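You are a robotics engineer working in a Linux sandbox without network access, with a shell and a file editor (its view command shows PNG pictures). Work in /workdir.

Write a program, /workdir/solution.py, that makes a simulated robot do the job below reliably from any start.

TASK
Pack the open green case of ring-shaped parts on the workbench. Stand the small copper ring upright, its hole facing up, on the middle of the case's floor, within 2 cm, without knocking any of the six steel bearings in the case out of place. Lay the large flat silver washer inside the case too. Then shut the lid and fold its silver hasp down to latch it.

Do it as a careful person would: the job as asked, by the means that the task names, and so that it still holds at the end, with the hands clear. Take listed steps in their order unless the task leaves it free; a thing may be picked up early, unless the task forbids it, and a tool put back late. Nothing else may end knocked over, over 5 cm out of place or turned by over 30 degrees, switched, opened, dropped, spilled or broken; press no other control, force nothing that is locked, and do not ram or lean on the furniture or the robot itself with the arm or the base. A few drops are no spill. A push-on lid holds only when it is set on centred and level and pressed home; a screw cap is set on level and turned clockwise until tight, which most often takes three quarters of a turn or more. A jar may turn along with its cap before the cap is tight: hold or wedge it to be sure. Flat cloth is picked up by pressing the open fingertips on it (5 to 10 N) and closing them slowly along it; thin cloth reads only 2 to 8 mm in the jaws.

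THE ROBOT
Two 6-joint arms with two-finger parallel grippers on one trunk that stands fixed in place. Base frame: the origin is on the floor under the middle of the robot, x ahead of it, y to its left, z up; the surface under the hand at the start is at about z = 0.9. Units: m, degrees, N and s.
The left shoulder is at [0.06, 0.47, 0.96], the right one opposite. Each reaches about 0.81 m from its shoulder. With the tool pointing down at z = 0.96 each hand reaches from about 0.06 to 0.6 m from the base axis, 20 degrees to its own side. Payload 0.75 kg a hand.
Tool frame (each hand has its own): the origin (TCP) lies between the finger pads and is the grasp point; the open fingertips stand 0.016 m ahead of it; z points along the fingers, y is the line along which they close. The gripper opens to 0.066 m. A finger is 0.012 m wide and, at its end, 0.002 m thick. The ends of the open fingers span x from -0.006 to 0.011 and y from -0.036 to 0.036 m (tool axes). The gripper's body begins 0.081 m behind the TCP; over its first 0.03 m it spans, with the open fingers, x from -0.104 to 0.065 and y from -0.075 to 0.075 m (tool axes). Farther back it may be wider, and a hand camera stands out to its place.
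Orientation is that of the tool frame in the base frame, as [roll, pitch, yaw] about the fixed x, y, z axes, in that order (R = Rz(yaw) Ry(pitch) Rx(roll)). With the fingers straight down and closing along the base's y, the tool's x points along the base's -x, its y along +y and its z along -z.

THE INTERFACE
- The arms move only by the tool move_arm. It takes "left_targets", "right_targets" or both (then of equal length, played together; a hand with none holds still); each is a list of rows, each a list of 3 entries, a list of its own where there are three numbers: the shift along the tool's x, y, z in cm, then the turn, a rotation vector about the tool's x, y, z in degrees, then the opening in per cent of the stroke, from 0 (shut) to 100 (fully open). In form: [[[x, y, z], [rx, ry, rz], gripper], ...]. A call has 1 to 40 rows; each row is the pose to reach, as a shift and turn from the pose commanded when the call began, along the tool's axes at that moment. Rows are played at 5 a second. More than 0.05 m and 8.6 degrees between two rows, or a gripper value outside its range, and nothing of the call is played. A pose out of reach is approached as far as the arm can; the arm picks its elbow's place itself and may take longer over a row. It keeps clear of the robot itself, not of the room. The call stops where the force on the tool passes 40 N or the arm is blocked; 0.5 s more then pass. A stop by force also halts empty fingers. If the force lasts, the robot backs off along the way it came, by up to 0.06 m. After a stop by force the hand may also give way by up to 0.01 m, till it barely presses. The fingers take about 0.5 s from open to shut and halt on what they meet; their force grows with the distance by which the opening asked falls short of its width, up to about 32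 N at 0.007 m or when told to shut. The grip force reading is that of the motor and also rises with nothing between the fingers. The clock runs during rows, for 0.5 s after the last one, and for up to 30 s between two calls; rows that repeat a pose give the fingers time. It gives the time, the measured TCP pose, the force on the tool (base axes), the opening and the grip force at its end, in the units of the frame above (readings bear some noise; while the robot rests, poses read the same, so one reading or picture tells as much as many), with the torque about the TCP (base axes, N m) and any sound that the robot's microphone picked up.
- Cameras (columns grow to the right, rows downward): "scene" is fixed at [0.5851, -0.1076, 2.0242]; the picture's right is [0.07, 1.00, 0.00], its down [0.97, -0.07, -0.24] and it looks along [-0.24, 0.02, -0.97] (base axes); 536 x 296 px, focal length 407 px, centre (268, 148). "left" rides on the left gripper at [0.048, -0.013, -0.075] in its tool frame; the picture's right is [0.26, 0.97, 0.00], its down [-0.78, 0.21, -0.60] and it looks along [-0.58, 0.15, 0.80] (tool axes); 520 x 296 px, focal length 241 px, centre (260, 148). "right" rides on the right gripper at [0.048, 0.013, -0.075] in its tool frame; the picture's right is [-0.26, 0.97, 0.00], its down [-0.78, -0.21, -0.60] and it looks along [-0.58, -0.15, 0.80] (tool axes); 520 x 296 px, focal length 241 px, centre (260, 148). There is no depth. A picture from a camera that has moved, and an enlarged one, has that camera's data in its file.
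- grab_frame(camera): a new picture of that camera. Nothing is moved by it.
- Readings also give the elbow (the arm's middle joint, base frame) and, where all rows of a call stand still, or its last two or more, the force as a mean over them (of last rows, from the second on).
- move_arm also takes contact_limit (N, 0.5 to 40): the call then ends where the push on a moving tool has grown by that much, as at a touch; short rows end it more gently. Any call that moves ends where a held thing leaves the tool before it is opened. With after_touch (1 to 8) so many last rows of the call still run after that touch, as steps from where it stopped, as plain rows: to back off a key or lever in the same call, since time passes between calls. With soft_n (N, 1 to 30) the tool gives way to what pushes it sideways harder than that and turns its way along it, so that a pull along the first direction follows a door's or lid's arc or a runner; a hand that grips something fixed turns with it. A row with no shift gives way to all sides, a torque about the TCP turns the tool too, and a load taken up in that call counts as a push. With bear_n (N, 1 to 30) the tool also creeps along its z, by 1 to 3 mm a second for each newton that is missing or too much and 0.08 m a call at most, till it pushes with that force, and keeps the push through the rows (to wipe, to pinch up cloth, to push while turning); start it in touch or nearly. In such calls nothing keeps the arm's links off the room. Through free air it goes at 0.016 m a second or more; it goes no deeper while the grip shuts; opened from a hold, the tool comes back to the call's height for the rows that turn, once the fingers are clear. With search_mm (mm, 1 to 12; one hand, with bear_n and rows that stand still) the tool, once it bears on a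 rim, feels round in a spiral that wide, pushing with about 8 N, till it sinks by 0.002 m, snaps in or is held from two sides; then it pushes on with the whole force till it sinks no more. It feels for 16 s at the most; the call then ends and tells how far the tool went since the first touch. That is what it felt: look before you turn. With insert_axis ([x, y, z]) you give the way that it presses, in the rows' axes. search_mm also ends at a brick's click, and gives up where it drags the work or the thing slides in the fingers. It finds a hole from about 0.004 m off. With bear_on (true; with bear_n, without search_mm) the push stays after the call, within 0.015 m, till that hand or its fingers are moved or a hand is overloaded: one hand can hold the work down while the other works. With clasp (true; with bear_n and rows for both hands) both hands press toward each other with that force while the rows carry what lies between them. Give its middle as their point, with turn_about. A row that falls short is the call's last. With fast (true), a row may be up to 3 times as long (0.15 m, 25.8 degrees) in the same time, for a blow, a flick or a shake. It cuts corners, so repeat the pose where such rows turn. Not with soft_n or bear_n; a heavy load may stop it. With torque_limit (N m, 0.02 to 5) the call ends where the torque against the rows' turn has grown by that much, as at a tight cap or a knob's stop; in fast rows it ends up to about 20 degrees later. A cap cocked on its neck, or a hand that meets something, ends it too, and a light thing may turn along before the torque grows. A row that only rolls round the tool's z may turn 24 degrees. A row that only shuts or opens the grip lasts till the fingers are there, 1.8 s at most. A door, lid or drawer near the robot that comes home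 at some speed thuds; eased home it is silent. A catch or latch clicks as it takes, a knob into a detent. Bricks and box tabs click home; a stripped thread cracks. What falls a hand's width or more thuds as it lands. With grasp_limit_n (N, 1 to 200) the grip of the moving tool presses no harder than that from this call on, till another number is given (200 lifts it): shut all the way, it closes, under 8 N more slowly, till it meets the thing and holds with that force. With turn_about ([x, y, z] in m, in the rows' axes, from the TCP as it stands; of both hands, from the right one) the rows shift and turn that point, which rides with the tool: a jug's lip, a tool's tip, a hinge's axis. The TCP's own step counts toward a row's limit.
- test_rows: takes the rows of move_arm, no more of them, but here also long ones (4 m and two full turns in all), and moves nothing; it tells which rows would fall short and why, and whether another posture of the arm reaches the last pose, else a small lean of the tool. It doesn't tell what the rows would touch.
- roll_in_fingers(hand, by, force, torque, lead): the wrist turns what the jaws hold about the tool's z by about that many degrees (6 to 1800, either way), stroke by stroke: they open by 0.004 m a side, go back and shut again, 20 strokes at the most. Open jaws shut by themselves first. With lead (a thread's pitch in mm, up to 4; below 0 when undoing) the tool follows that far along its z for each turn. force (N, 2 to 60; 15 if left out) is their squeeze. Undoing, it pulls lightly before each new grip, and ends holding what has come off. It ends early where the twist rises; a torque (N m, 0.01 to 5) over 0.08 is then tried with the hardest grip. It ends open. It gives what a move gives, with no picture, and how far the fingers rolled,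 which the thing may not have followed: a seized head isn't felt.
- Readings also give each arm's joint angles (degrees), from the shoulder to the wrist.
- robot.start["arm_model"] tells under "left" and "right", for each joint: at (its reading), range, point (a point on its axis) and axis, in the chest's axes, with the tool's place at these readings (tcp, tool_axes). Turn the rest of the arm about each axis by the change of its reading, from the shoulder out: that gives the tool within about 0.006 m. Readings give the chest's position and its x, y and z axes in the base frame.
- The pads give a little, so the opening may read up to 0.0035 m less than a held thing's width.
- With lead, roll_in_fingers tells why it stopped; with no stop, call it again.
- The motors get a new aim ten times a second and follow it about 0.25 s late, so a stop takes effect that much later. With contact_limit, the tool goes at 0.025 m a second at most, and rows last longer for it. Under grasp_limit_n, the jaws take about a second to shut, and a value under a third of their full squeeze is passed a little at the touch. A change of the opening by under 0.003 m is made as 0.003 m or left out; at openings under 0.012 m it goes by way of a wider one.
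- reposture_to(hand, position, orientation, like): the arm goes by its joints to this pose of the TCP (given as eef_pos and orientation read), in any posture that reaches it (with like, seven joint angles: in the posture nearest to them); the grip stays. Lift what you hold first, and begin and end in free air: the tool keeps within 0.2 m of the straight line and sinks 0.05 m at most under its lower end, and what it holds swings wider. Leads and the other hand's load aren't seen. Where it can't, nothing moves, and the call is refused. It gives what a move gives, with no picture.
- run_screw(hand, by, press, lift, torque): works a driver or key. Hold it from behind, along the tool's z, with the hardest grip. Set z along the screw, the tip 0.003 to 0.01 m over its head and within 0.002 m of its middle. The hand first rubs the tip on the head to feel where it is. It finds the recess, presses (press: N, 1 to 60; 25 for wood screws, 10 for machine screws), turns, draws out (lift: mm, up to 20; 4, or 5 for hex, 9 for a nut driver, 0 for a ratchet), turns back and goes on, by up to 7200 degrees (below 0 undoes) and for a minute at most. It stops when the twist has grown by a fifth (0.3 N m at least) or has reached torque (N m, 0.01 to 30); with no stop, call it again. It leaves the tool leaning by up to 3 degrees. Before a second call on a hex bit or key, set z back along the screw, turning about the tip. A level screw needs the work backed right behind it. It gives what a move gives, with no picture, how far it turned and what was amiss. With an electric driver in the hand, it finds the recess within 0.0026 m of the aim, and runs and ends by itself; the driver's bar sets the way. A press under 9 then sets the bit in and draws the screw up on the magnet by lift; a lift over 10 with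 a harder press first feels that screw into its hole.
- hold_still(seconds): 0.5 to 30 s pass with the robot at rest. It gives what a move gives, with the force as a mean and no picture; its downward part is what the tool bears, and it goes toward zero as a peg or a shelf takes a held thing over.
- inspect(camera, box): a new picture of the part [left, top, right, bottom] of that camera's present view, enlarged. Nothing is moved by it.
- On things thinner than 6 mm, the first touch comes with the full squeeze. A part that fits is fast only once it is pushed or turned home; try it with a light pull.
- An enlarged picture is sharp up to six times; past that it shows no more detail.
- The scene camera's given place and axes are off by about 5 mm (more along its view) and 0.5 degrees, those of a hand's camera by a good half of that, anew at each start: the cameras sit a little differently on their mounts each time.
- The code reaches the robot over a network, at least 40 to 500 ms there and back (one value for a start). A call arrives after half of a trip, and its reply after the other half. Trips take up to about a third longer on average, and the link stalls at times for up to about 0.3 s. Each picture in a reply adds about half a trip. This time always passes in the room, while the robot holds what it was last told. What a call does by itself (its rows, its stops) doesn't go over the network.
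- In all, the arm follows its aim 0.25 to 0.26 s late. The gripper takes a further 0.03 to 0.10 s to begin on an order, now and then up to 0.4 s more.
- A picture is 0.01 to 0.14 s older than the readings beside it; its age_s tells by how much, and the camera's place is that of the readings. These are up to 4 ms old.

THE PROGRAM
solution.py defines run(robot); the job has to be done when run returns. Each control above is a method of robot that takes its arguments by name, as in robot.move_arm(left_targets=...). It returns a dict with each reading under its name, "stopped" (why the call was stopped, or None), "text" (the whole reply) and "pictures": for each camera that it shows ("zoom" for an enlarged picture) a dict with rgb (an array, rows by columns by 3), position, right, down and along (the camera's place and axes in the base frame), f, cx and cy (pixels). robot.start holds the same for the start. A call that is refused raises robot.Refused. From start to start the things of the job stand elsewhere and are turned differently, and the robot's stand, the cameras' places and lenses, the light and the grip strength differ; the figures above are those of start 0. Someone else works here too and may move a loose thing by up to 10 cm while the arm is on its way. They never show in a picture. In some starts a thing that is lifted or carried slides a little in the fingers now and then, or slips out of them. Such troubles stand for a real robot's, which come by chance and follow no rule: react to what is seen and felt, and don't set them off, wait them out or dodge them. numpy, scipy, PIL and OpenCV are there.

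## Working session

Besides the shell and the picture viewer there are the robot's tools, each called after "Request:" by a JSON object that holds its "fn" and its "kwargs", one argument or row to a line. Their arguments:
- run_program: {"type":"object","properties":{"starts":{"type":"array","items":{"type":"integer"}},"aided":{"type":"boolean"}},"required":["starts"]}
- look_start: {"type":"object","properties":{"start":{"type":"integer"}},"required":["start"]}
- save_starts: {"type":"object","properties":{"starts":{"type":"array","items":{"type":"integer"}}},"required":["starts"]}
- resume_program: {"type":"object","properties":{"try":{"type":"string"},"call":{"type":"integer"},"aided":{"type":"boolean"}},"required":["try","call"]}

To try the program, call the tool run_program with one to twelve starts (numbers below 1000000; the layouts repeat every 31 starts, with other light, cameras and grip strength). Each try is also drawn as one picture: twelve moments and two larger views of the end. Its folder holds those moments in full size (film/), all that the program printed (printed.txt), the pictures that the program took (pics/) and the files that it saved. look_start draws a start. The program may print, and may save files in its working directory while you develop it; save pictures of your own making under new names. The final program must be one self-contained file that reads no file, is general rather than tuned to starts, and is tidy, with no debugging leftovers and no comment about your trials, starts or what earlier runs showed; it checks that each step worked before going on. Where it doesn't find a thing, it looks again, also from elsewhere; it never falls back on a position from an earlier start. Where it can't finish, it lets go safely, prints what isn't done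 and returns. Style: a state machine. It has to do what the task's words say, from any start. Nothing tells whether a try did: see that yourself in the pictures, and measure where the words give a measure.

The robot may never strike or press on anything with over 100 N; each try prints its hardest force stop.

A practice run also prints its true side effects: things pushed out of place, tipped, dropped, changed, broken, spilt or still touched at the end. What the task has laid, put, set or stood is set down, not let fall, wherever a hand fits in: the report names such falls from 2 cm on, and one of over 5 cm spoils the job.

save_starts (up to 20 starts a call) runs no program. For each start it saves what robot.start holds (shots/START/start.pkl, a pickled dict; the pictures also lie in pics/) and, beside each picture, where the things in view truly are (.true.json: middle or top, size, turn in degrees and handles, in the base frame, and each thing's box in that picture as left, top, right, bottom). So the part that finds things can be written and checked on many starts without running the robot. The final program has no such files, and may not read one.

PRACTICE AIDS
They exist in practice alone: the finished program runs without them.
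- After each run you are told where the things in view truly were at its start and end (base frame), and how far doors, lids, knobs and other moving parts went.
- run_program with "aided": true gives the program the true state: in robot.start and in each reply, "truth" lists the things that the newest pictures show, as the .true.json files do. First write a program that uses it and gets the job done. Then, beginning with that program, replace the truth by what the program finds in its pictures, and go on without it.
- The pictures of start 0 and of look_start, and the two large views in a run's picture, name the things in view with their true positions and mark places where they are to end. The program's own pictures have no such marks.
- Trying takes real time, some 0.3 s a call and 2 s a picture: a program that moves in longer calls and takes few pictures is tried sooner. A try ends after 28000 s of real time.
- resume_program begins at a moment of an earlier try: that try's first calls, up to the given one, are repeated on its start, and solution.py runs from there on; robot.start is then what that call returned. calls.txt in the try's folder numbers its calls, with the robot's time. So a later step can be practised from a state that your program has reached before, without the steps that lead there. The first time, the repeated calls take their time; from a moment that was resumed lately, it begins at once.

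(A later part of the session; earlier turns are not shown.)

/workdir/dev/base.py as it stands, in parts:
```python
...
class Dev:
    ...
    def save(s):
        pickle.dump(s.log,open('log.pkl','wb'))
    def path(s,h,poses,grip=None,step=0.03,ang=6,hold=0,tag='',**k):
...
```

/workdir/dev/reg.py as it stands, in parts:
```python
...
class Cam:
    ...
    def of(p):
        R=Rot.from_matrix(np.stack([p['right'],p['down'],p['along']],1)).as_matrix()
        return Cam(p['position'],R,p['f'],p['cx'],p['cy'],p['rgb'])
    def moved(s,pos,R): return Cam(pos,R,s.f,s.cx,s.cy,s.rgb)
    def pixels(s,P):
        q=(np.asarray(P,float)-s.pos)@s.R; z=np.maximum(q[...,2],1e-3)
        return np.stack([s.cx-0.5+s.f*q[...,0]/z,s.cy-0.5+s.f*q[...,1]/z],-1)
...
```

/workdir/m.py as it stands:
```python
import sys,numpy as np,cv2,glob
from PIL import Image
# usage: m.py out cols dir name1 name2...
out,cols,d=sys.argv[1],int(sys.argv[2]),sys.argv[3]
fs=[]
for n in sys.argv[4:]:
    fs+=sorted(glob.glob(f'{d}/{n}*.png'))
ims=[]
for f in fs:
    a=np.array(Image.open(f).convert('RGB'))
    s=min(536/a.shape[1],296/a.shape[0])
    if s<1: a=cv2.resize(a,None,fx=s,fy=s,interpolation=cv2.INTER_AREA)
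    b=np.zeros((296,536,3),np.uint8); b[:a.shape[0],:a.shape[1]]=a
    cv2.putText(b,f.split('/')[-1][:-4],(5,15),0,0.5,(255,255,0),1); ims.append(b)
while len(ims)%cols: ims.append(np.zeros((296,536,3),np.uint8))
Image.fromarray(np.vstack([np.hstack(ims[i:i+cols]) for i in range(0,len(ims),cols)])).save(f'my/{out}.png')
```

```bash
cd /workdir; head -12 runs/006_start0/printed.txt | cut -c1-220; ls runs/006_start0/pics | grep zoom.png; python3 m.py a 3 runs/006_start0/pics '*zoom' 012_scene 015_scene 036_scene 033_scene
```

```text
 right t 14.9 p [ 0.6302 -0.0664  1.0759] err_mm [ 3.4 -4.2 -4. ] rot_err [-0.9  0.3 -0.6] F [1.0, -1.9, 5.2] open 0.0 25.1 q [27.4, 44.8, 0.0, 36.0, 37.7, 51.6, -45.0]
    [('case', [0.448, 0.06, 0.905]), (' lid', 109.2), ('hasp', 80.0), ('case', [0.448, 0.06, 0.924])] []
105 right t 17.3 p [ 0.6063 -0.0652  1.0609] err_mm [ 10.   -3.  -32.2] rot_err [-1.9  2.3 -0.7] F [32.8, 13.4, 6.1] open 0.0 25.5 q [28.8, 38.5, 0.0, 49.3, 39.1, 47.0, -47.3]
    [('case', [0.448, 0.062, 0.905]), (' lid', 101.6), ('hasp', 80.0), ('case', [0.448, 0.062, 0.924])] []
100 right t 19.3 p [ 0.5934 -0.0651  1.0663] err_mm [  9.3  -2.9 -32.2] rot_err [-1.9  2.3 -0.6] F [31.2, 13.1, 4.7] open 0.0 25.3 q [29.4, 35.4, 0.0, 53.8, 39.4, 45.6, -47.8]
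    [('case', [0.448, 0.063, 0.905]), (' lid', 96.5), ('hasp', 80.0), ('case', [0.448, 0.063, 0.924])] []
90 right t 21.5 p [ 0.5677 -0.0647  1.0768] err_mm [  9.2  -2.5 -29.2] rot_err [-1.9  2.2 -0.6] F [26.4, 13.1, 4.3] open 0.0 25.0 q [30.9, 29.5, 0.0, 61.8, 39.8, 42.9, -48.3]
    [('case', [0.447, 0.064, 0.905]), (' lid', 86.9), ('hasp', 80.0), ('case', [0.447, 0.064, 0.924])] []
80 right t 23.7 p [ 0.5379 -0.0628  1.0827] err_mm [  7.8  -1.  -26.7] rot_err [-1.8  1.4 -0.6] F [11.0, 4.3, -2.9] open 0.0 24.7 q [33.4, 24.9, 0.0, 66.5, 34.0, 43.3, -43.2]
    [('case', [0.447, 0.068, 0.905]), (' lid', 76.2), ('hasp', 80.0), ('case', [0.447, 0.068, 0.924])] []
65 right t 26.2 p [ 0.4954 -0.0611  1.0803] err_mm [  7.3  -0.1 -24.1] rot_err [-2.   1.4 -0.3] F [13.5, 8.4, -0.7] open 0.0 24.6 q [37.1, 19.9, 0.0, 72.0, 26.4, 45.4, -35.9]
    [(' lid', 61.0), ('hasp', 80.0), ('case', [0.446, 0.071, 0.924])] []
002_zoom.png
004_zoom.png
007_zoom.png
009_zoom.png
038_zoom.png
```

View /workdir/my/a.png

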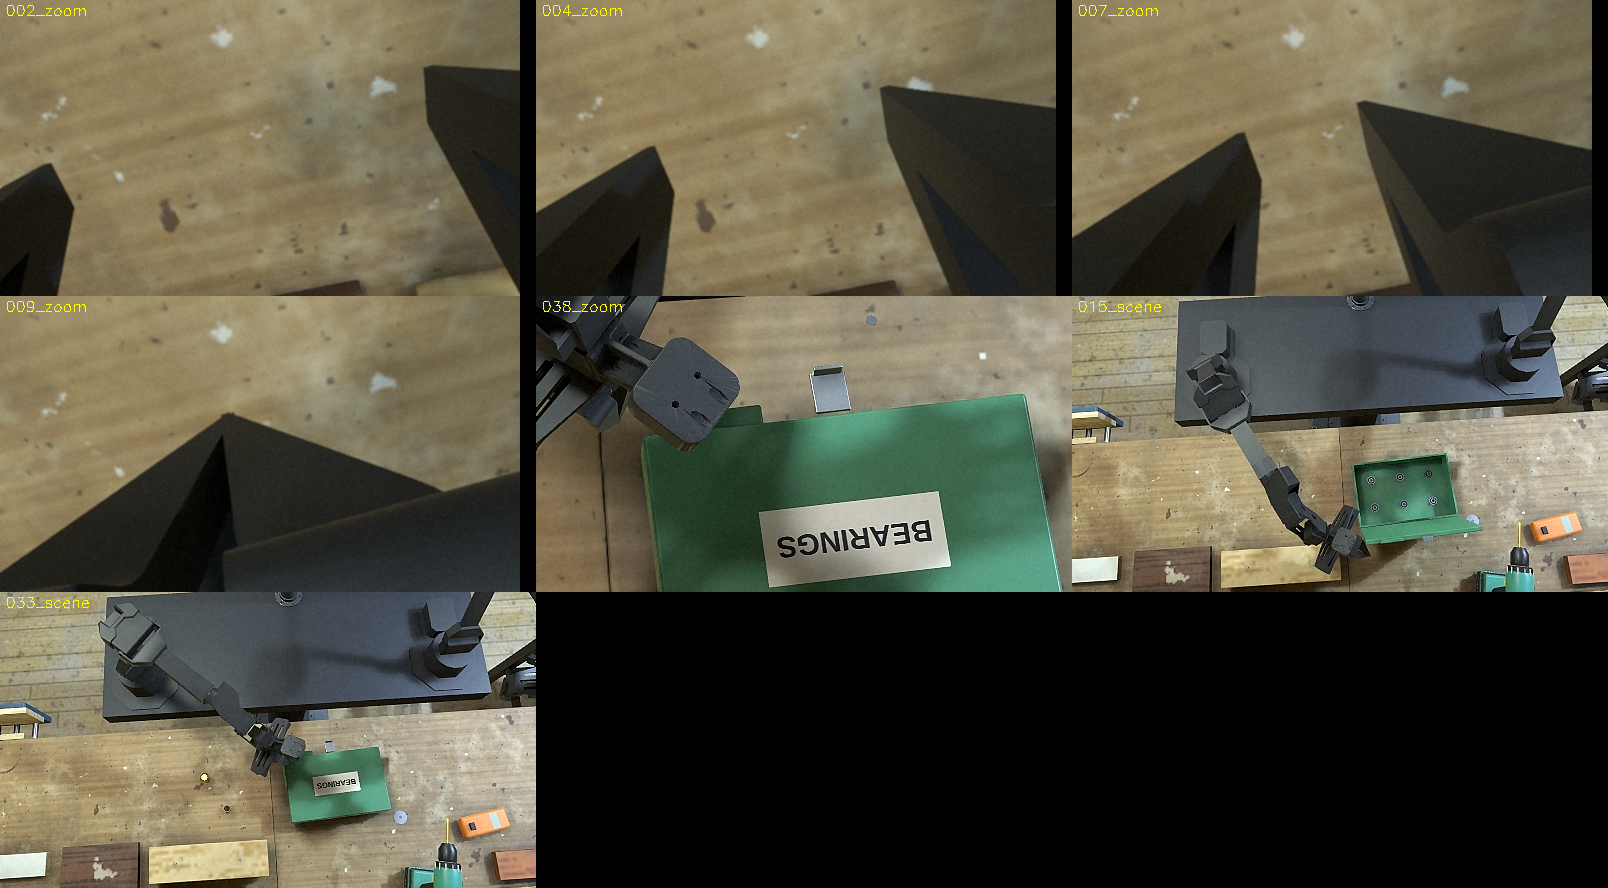

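```bash
cd /workdir; cat > t_mount.py <<'E'
import sys,pickle; sys.path.insert(0,'dev')
from reg import *
np.set_printoptions(precision=3,suppress=True,linewidth=170)
from PIL import Image
tiles=[]
for s in range(31):
    d=pickle.load(open(f'shots/{s}/start.pkl','rb'))
    for h in ('left','right'):
        c=Cam.of(d['pictures'][h]); p=np.array(d[h+'_eef_pos']); R=Rot.from_euler('xyz',d[h+'_orientation'],degrees=True)
        if s<8: print(s,h,R.inv().apply(c.pos-p)*1000,R.inv().apply(c.R[:,2]),c.f,c.cx,c.cy,d[h+'_opening'],d['pictures']['scene']['f'],c.rgb.shape)
        if s<30: tiles.append(c.rgb[50:160,140:400] if h=='left' else c.rgb[50:160,120:380][:,::-1])
Image.fromarray(np.vstack([np.hstack(tiles[i:i+6]) for i in range(0,60,6)])).save('my/a.png')
E
python3 t_mount.py
```

```text
0 left [ 49.324 -12.931 -74.935] [-0.577  0.152  0.802] 240.9 260.0 148.0 0.066 406.6 (296, 520, 3)
0 right [ 48.202  12.814 -74.943] [-0.577 -0.154  0.802] 240.9 260.0 148.0 0.066 406.6 (296, 520, 3)
1 left [ 49.702 -13.186 -74.955] [-0.577  0.154  0.802] 240.9 260.0 148.0 0.066 406.6 (296, 520, 3)
1 right [ 48.005  12.583 -75.367] [-0.578 -0.151  0.802] 240.9 260.0 148.0 0.066 406.6 (296, 520, 3)
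2 left [ 48.593 -14.231 -74.822] [-0.576  0.153  0.803] 240.9 260.0 148.0 0.0661 406.6 (296, 520, 3)
2 right [ 48.171  13.003 -75.088] [-0.575 -0.154  0.803] 240.9 260.0 148.0 0.0661 406.6 (296, 520, 3)
3 left [ 49.161 -14.57  -74.754] [-0.577  0.152  0.803] 240.9 260.0 148.0 0.066 406.6 (296, 520, 3)
3 right [ 48.094  12.931 -75.027] [-0.576 -0.154  0.803] 240.9 260.0 148.0 0.066 406.6 (296, 520, 3)
4 left [ 46.939 -12.581 -74.737] [-0.576  0.152  0.803] 240.9 260.0 148.0 0.066 406.6 (296, 520, 3)
4 right [ 47.907  12.765 -75.011] [-0.575 -0.153  0.803] 240.9 260.0 148.0 0.066 406.6 (296, 520, 3)
5 left [ 47.422 -11.4   -74.571] [-0.578  0.153  0.802] 240.9 260.0 148.0 0.066 406.6 (296, 520, 3)
5 right [ 48.272  12.815 -75.026] [-0.577 -0.152  0.802] 240.9 260.0 148.0 0.066 406.6 (296, 520, 3)
6 left [ 48.517 -14.316 -74.747] [-0.576  0.153  0.803] 240.9 260.0 148.0 0.0661 342.0 (296, 520, 3)
6 right [ 48.049  13.048 -75.144] [-0.576 -0.153  0.803] 240.9 260.0 148.0 0.0661 342.0 (296, 520, 3)
7 left [ 47.055 -13.6   -74.892] [-0.577  0.152  0.802] 240.9 260.0 148.0 0.066 406.6 (296, 520, 3)
7 right [ 48.47   12.833 -75.063] [-0.577 -0.153  0.802] 240.9 260.0 148.0 0.066 406.6 (296, 520, 3)
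```

View /workdir/my/a.png

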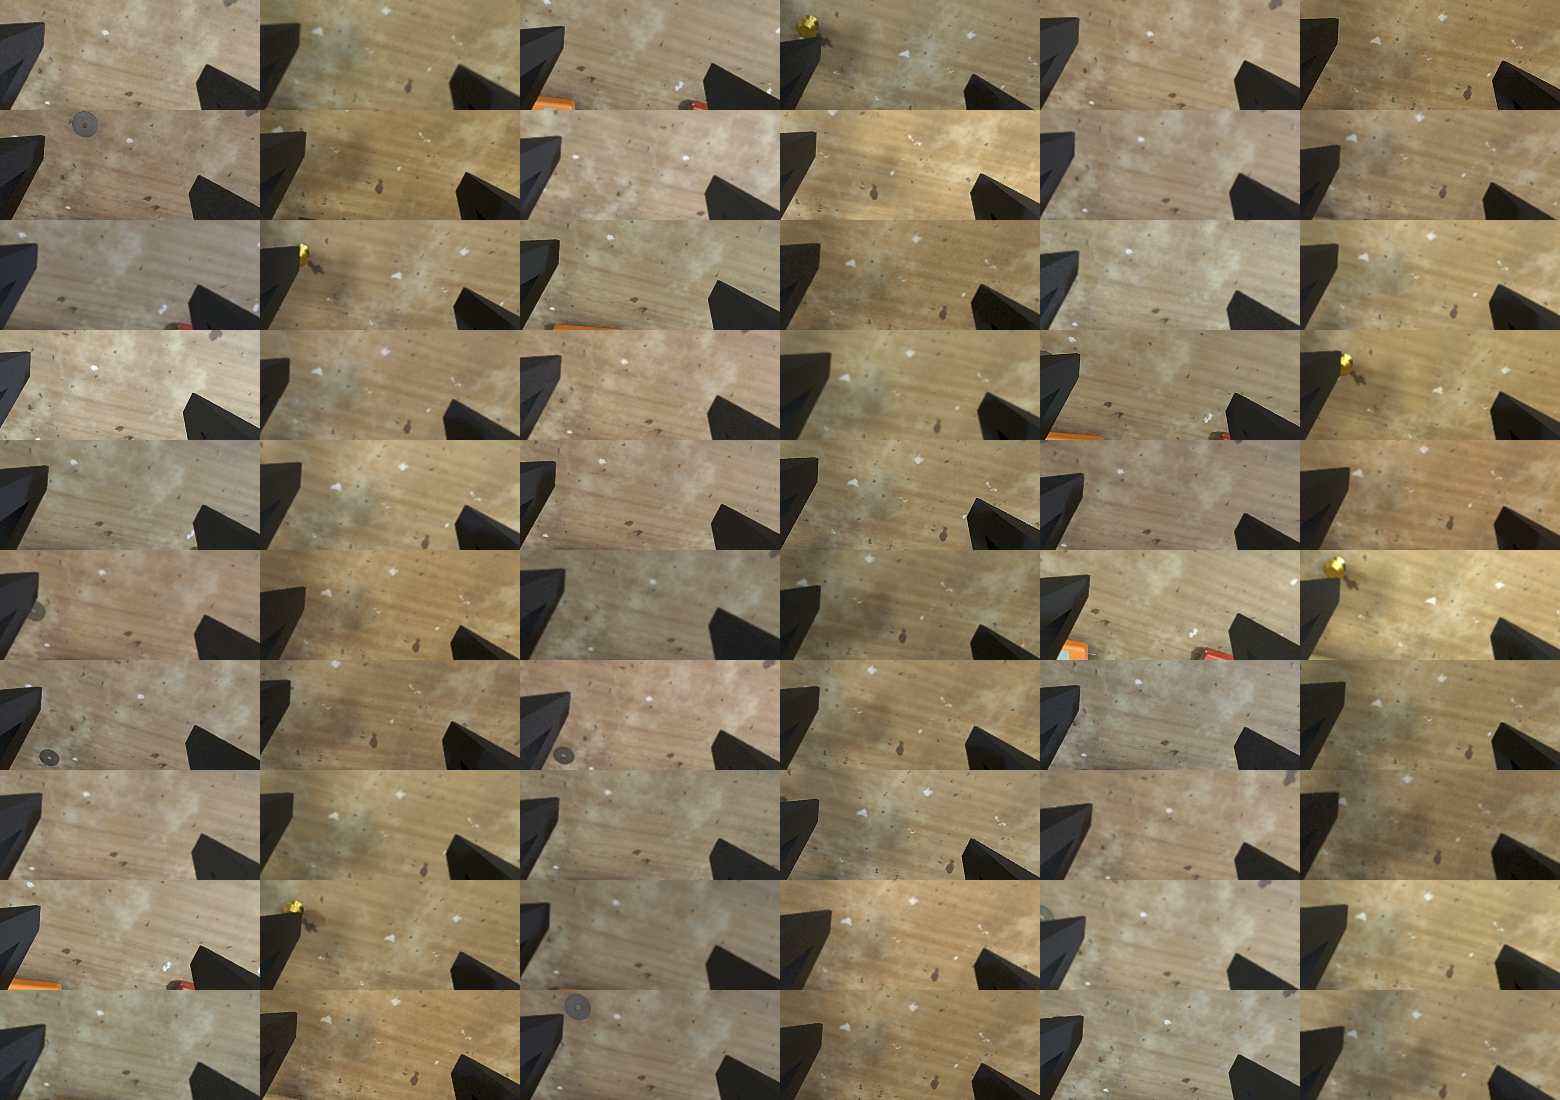

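```bash
cd /workdir; cat > t_tip.py <<'E'
import sys,pickle; sys.path.insert(0,'dev')
from reg import *
np.set_printoptions(precision=2,suppress=True,linewidth=170)
from PIL import Image
def nominal(h,rgb):
    s=-1 if h=='left' else 1
    al=np.array([-0.048,-0.0128*s,0.0667]); al=np.array([-0.5768,-0.1527*s,0.8025]); al/=np.linalg.norm(al)
    r=np.cross([0,0,1],al); r/=np.linalg.norm(r); r*=np.sign(r[1])
    return Cam([0.048,0.013*s,-0.075],np.stack([r,np.cross(al,r),al],1),240.9,260,148,rgb)
def outline(m,w):
    xa,xb,kb,ka,ky,th=m; P=[];Q=[]
    for s in (-1,1):
        A=np.array([xa,s*w,.016]);B=np.array([xb,s*w,.016]);A2=A+[0,s*th,0]
        mid=np.array([(xa+xb)/2,s*(w+0.002),0.006])
        for a,b,n in ((A,B,8),(B,B+0.016*np.array([kb,0,-1]),8),(A2,A2+0.016*np.array([ka,s*ky,-1]),10)):
            for t in np.linspace(0.15,0.85,n): P.append(a+t*(b-a)); Q.append((b-a,mid))
    return np.array(P),np.array([q[0] for q in Q]),np.array([q[1] for q in Q])
def hits(cam,g,P,T,I,reach):
    uv=cam.pixels(P); t=cam.pixels(P+0.01*T)-uv; n=t[:,::-1]*[1,-1]/np.linalg.norm(t,axis=1)[:,None]
    n*=np.sign(((uv-cam.pixels(I))*n).sum(1))[:,None]
    k=np.arange(-reach-1,reach+1.01,0.25); S=(uv[:,None]+k[None,:,None]*n[:,None]).astype(np.float32)
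    pr=cv2.remap(g,S[...,0],S[...,1],cv2.INTER_LINEAR); dd=pr[:,8:]-pr[:,:-8]
    w=np.maximum(dd-0.7*dd.max(1,keepdims=True),0)+1e-9; off=(w*k[4:-4]).sum(1)/w.sum(1)
    return uv+off[:,None]*n,n
data=[]
for s in range(31):
    d=pickle.load(open(f'shots/{s}/start.pkl','rb'))
    for h in ('left','right'):
        rgb=d['pictures'][h]['rgb']; data.append([nominal(h,rgb),np.minimum(rgb[...,0].astype(np.float32),110),np.zeros(3),h])
m=np.array([0.007,-0.004,0,0.3,0.35,0.002])
for it,reach in enumerate((16,10,5,3,3,2,2)):
    H=[]
    for D in data:
        c,g,dl,h=D; P,T,I=outline(m,0.033)
        for _ in range(2):
            uv,n=hits(c.moved(c.pos+dl,c.R),g,P,T,I,reach)
            dl=least_squares(lambda x:((c.moved(c.pos+x,c.R).pixels(P)-uv)*n).sum(1),dl,loss='cauchy',f_scale=max(0.5,reach/4),x_scale=0.001).x
        D[2]=dl; H.append((uv,n))
    mean=np.mean([D[2]*[1,0,1] for D in data],0)
    def res(x):
        P=outline(x[:6],0.033)[0]
        return np.concatenate([((D[0].moved(D[0].pos+D[2]+[x[6],0,x[7]],D[0].R).pixels(P)-uv)*n).sum(1) for D,(uv,n) in zip(data,H)]+[[(x[6]+mean[0])*1e5,(x[5]-0.002)*1e4]])
    o=least_squares(res,np.r_[m,-mean[0],0],loss='soft_l1',f_scale=0.7,x_scale=[.001,.001,.1,.1,.1,.001,.001,.001]); m=o.x[:6]
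    for D in data: D[2]=D[2]+[o.x[6],0,o.x[7]]
    print(m*1000,np.median(abs(o.fun)))
dl=np.array([D[2] for D in data])*1000
print('left',dl[0::2].mean(0),dl[0::2].std(0),'right',dl[1::2].mean(0),dl[1::2].std(0),abs(dl).max(0))
print(np.sort(np.median(abs(o.fun[:-2].reshape(62,-1)),1))[-5:])
c,g,dl,h=data[0]; im=cv2.resize(c.rgb,None,fx=4,fy=4,interpolation=cv2.INTER_CUBIC)
for u,v in c.moved(c.pos+dl,c.R).pixels(outline(m,0.033)[0]): cv2.circle(im,(int(u*4+2),int(v*4+2)),1,(255,0,0),-1)
Image.fromarray(im[220:680,500:1650]).save('my/a.png')
log=pickle.load(open('runs/005_start0/log.pkl','rb'))
for n,tag,k,r,c in log:
    if 'left_eef_pos' in r: last=r
    if tag=='reg':
        h=k['camera']; cam=Cam.of(r['pictures'][h]); p=np.array(last[h+'_eef_pos']); R=Rot.from_euler('xyz',last[h+'_orientation'],degrees=True)
        print(h,R.inv().apply(cam.pos-p)*1000,Rot.from_matrix(R.inv().as_matrix()@cam.R@nominal(h,None).R.T).as_rotvec(degrees=True))
E
python3 t_tip.py
```

```text
[   8.01   -1.92 -153.88  189.82  526.98    2.03] 0.2576361464250585
[   7.99   -1.61 -180.47  169.37  543.9     2.05] 0.2506060488073458
[   7.98   -1.6  -181.52  166.79  551.48    2.05] 0.24080272356627713
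[   7.98   -1.6  -181.76  165.06  556.67    2.06] 0.23112718717527547
[   7.98   -1.6  -181.87  164.62  558.17    2.06] 0.23162994743554857
[   7.98   -1.6  -182.09  163.86  560.47    2.06] 0.21740854001424176
[   7.98   -1.6  -182.04  163.87  560.61    2.06] 0.21787320837373825
left [-0.04  0.46  0.36] [2.11 1.7  2.92] right [ 0.04 -0.68  1.14] [2.4  1.78 1.95] [5.46 4.8  6.36]
[0.36 0.37 0.38 0.44 0.48]
right [ 48.25  12.71 -74.97] [0.06 0.07 0.01]
right [ 48.02  13.02 -75.1 ] [0.1  0.09 0.  ]
right [ 48.14  12.99 -74.98] [ 0.03  0.12 -0.05]
right [ 47.93  12.9  -75.07] [ 0.1   0.05 -0.06]
right [ 48.26  12.83 -74.89] [ 0.08  0.05 -0.02]
right [ 48.04  12.68 -74.97] [ 0.07  0.07 -0.01]
right [ 48.01  12.61 -74.85] [ 0.07  0.05 -0.02]
left [ 49.41 -13.18 -74.77] [0.03 0.01 0.01]
left [ 49.24 -13.54 -74.48] [ 0.07  0.   -0.03]
left [ 49.6 -13.5 -74.6] [ 0.08 -0.07 -0.02]
left [ 49.24 -13.44 -75.12] [ 0.09 -0.03 -0.04]
left [ 49.15 -13.36 -75.23] [ 0.05 -0.03 -0.06]
left [ 49.69 -13.23 -75.22] [ 0.06 -0.04 -0.01]
left [ 48.82 -13.61 -75.22] [ 0.06 -0.11 -0.04]
```

View /workdir/my/a.png

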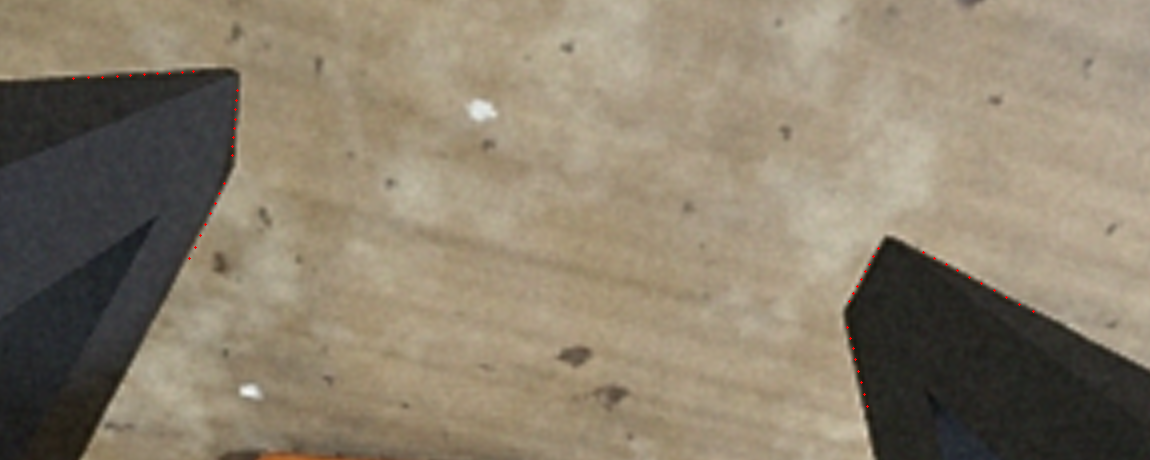

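```bash
cd /workdir; cat > dev/kin.py <<'E'
import numpy as np
from scipy.spatial.transform import Rotation as Rot
class Kin:
    def __init__(s,m,chest):
        k=[i for i,a in enumerate(m['axis']) if np.any(a)]; s.k=k
        s.q0=np.radians(m['at'])[k]; s.ax=np.array(m['axis'])[k]; s.ax/=np.linalg.norm(s.ax,axis=1)[:,None]
        s.pt=np.array(m['point'])[k]+chest; s.tcp=np.array(m['tcp'])+chest; s.R=Rot.from_matrix(np.array(m['tool_axes']).T).as_matrix()
    def fk(s,q):
        R=np.eye(3); t=np.zeros(3); A=[];P=[]
        for a,p,dq in zip(s.ax,s.pt,q-s.q0):
            A.append(R@a); P.append(R@p+t); Q=Rot.from_rotvec(a*dq).as_matrix(); t=t+R@(p-Q@p); R=R@Q
        tcp=R@s.tcp+t; A=np.array(A);P=np.array(P)
        return tcp,R@s.R,np.vstack([np.cross(A,tcp-P).T,A.T])
    def ik(s,p,R,q):
        for _ in range(30):
            t,Q,J=s.fk(q); e=np.r_[p-t,Rot.from_matrix(R@Q.T).as_rotvec()]
            q=q+np.linalg.solve(J.T@J+1e-5*np.eye(6),J.T@e)
        return q
E
cat > t_lag.py <<'E'
import sys,pickle; sys.path.insert(0,'dev')
from kin import *
np.set_printoptions(precision=2,suppress=True,linewidth=170)
for run,s in (('runs/005_start8',8),('runs/006_start0',0)):
    st=pickle.load(open(f'shots/{s}/start.pkl','rb')); log=pickle.load(open(run+'/log.pkl','rb'))
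    K={h:Kin(st['arm_model'][h],np.array([0,0,0.96])) for h in ('left','right')}
    prev={h:K[h].q0 for h in K}
    for n,tag,k,r,c in log:
        if n!='move_arm': continue
        h=list(k)[0].split('_')[0]; q=np.radians(r[h+'_joint angles'])[K[h].k]
        p0=np.array(st[h+'_eef_pos']); R0=Rot.from_euler('xyz',st[h+'_orientation'],degrees=True).as_matrix()
        Rn=np.diag([-1,1,-1.]); pn=np.array([0.3,0.47*(1 if h=='left' else -1),1.16]); D=Rn@R0.T
        pc=pn+D@(c[h][0]-p0); Rc=D@c[h][1]
        t,Q,J=K[h].fk(q); pm=np.array(r[h+'_eef_pos']); Rm=Rot.from_euler('xyz',r[h+'_orientation'],degrees=True).as_matrix()
        qc=K[h].ik(pc,Rc,q); qm=K[h].ik(pm,Rm,q)
        F=np.r_[r[h+'_contact_force'],r[h+'_wrist_torque']]
        if abs(q[3])<1.5: print(h[0],'dir',np.sign(np.round(np.degrees(q-prev[h]))).astype(int),'err',np.degrees(qm-qc),'tau',J.T@F,'reach %.2f'%np.hypot(*(pm-[0.06,pn[1],0])[:2]))
        prev[h]=q
E
python3 t_lag.py
```

```text
r dir [ 1  1 -1  0 -1  1] err [ 0.21 -0.18  0.77 -0.18  0.45  0.59] tau [-0.28  1.39  5.34 -0.02  3.32  0.04] reach 0.36
r dir [ 1  1 -1  0 -1  0] err [-0.1  -0.07  0.88 -0.12  0.27  0.21] tau [-0.11  1.71  5.82  0.07  3.79  0.04] reach 0.43
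r dir [ 0  1  1  0 -1  0] err [ 0.11 -0.11  0.01 -0.18  0.28  0.25] tau [-0.11 -2.16 -2.16  0.01 -0.19 -0.01] reach 0.43
r dir [-1 -1  1 -1 -1  0] err [ 0.27  2.02 -0.24 -0.33  0.4  -0.08] tau [ 0.13  0.36 -5.25  0.05 -3.05  0.03] reach 0.45
r dir [ 1  1 -1  1  1 -1] err [ 0.01  0.12  0.59 -0.52 -0.26  0.19] tau [-0.1   2.09  6.02 -0.06  3.33 -0.01] reach 0.45
r dir [-1 -1  1  0 -1  1] err [ 0.49  2.55 -0.46 -0.42  0.63  0.21] tau [ 0.63 -0.34 -5.45  0.12 -3.55  0.  ] reach 0.52
r dir [ 1  1 -1  0  1  0] err [ 0.18  0.49  0.12 -0.38  0.27  0.17] tau [ 0.33  3.86  7.75  0.09  5.8  -0.02] reach 0.64
r dir [-1 -1  1 -1 -1  1] err [ 0.36  1.47  0.18 -0.08 -0.26  0.14] tau [ 0.3  -0.25 -5.   -0.06 -3.69 -0.02] reach 0.44
l dir [ 1  1  1  0 -1  1] err [-0.1   0.3  -0.22 -0.31  0.62  0.38] tau [-0.04  0.55  4.36  0.01  2.98  0.02] reach 0.32
l dir [ 0  1  1  0 -1  0] err [ 0.04  0.12 -0.35 -0.34  0.33  0.45] tau [-0.09 -1.21 -0.61 -0.03  0.64  0.02] reach 0.32
l dir [ 0  1  1  0 -1  0] err [-0.01  0.1  -0.28 -0.36  0.28  0.34] tau [-0.2  -0.97 -0.18 -0.05  0.77  0.03] reach 0.32
l dir [ 1 -1  1 -1 -1  1] err [-0.03  1.54 -0.2  -0.2   0.5   0.41] tau [-0.09  0.07 -4.07 -0.05 -2.07  0.06] reach 0.38
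l dir [-1  1 -1  1  1 -1] err [ 0.17 -0.29  0.45 -0.25  0.25  0.37] tau [ 0.54  0.55  3.83  0.17  1.9  -0.02] reach 0.46
l dir [ 1 -1  1  0  1  1] err [ 0.04  1.52 -0.19 -0.56 -0.26  0.53] tau [-0.05  0.29 -4.1  -0.08 -3.1   0.01] reach 0.38
l dir [ 1  1 -1  1  1 -1] err [-0.22  0.52 -0.11 -0.56  0.12  0.36] tau [-0.73  0.96  4.35 -0.25  2.79  0.01] reach 0.53
r dir [0 0 0 0 0 0] err [-0.01  0.2   0.2   0.1   0.01 -0.08] tau [ 0.02  0.05  0.07 -0.   -0.28 -0.02] reach 0.24
r dir [0 0 0 0 0 0] err [-0.01  0.18  0.19  0.1   0.03 -0.08] tau [-0.03  0.1   0.36 -0.04 -0.12 -0.04] reach 0.24
r dir [0 0 0 0 0 0] err [ 0.01  0.19  0.16  0.11  0.05 -0.05] tau [0.04 0.27 1.32 0.04 0.3  0.01] reach 0.24
r dir [0 0 0 0 0 0] err [ 0.01  0.21  0.12  0.11  0.06 -0.05] tau [ 0.07  0.37  1.38  0.09  0.33 -0.  ] reach 0.24
r dir [ 1  1  1  1 -1 -1] err [-0.12 -0.1   0.39 -0.73  0.7   0.63] tau [ 0.22  0.51  3.66 -0.69  2.46 -0.02] reach 0.44
r dir [ 1  1 -1  1 -1  1] err [-0.23  0.41  0.07 -0.74  0.27  0.56] tau [-1.24 -3.27 -1.95  0.18 -0.38 -0.03] reach 0.70
r dir [ 1 -1  1  1 -1 -1] err [-0.45  3.09 -0.31 -0.67  0.26  0.53] tau [-5.72 -0.21 -5.75 -0.04 -5.6   0.  ] reach 0.68
r dir [ 1 -1  1  0 -1 -1] err [-0.46  2.88  0.15 -0.42  0.14  0.21] tau [-5.36  0.72 -5.3  -0.07 -5.22 -0.05] reach 0.67
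r dir [ 1 -1  1  0 -1 -1] err [-0.48  2.74  0.04 -0.43  0.27  0.33] tau [-3.76  0.98 -4.97  0.15 -4.34 -0.05] reach 0.65
r dir [ 1 -1  1 -1  0  1] err [-0.23  2.23  0.8  -0.31 -0.68 -0.17] tau [-2.55  2.87 -0.5  -0.38 -1.84  0.01] reach 0.63
r dir [ 1 -1  1 -1  1  1] err [-0.26  2.41  0.18 -0.35 -0.03 -0.1 ] tau [-1.98  2.   -2.25 -0.13 -2.65  0.03] reach 0.60
r dir [ 1 -1  1 -1  1  1] err [-0.09  2.15  0.12 -0.03 -0.14 -0.47] tau [-1.19  0.82 -3.66  0.1  -3.1   0.02] reach 0.57
r dir [ 1 -1  1 -1  1  1] err [ 0.15  2.26 -0.26 -0.52 -0.01  0.13] tau [-1.05 -0.05 -5.36  0.2  -3.7   0.04] reach 0.55
r dir [ 1  0  1 -1  0  1] err [ 0.16  1.64 -0.14 -0.4   0.06  0.43] tau [-0.32 -0.56 -4.83  0.19 -3.01 -0.02] reach 0.53
r dir [ 1  0  1  0 -1  0] err [ 0.02  1.8  -0.05 -0.51  0.2   0.32] tau [-0.53 -0.29 -5.16  0.   -2.98 -0.1 ] reach 0.53
r dir [ 0  0  1  0 -1  0] err [-0.01  1.12 -0.28 -0.65  0.16  0.79] tau [-0.91 -2.97 -6.59  0.07 -3.08 -0.03] reach 0.52
r dir [ 0 -1  1  1 -1 -1] err [-0.15 -0.35 -0.58 -0.73  0.17  0.57] tau [-1.26 -6.92 -7.92  0.03 -2.86 -0.05] reach 0.52
r dir [ 1 -1 -1 -1  1  1] err [ 0.02  2.06  0.29 -0.01  0.43 -0.12] tau [-0.41  4.51  3.82 -0.1   0.64 -0.02] reach 0.48
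```

```bash
cd /workdir; python3 - <<'E'
import pickle
log=pickle.load(open('runs/005_start8/log.pkl','rb'))
std=None
for i,(n,tag,k,r,c) in enumerate(log):
    if n=='move_arm':
        ls=[l for l in r['text'].split('\n') if not l.startswith(('left_','right_','chest','t:'))]
        if 24<=i<=31: print(i,r['stopped'],ls)
log=pickle.load(open('runs/006_start0/log.pkl','rb'))
for i,(n,tag,k,r,c) in enumerate(log):
    if 'heard' in r: print(i,r['heard'])
E
grep STOP runs/005_start8/printed.txt
```

```text
24 None ["right joints allow a turn about the tool's z of: [170.0, -180.0]"]
25 None ["right joints allow a turn about the tool's z of: [20.0, -320.0]"]
27 None ['right hand out of reach, approached as far as the arm can: row 6 (row 6: joint 6 at its end (1 is at the shoulder); short by 0.003 m and 7.0 degrees)', "right joints allow a turn about the tool's z of: [0.0, -350.0]"]
29 None ['right hand out of reach, approached as far as the arm can: row 1 (row 1: joint 6 at its end (1 is at the shoulder); short by 0.002 m and 3.0 degrees)', "right joints allow a turn about the tool's z of: [0.0, -350.0]"]
31 None ['right hand out of reach, approached as far as the arm can: row 1 (row 1: joint 6 at its end (1 is at the shoulder); short by 0.002 m and 3.0 degrees)', "right joints allow a turn about the tool's z of: [0.0, -350.0]"]
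23 click
```

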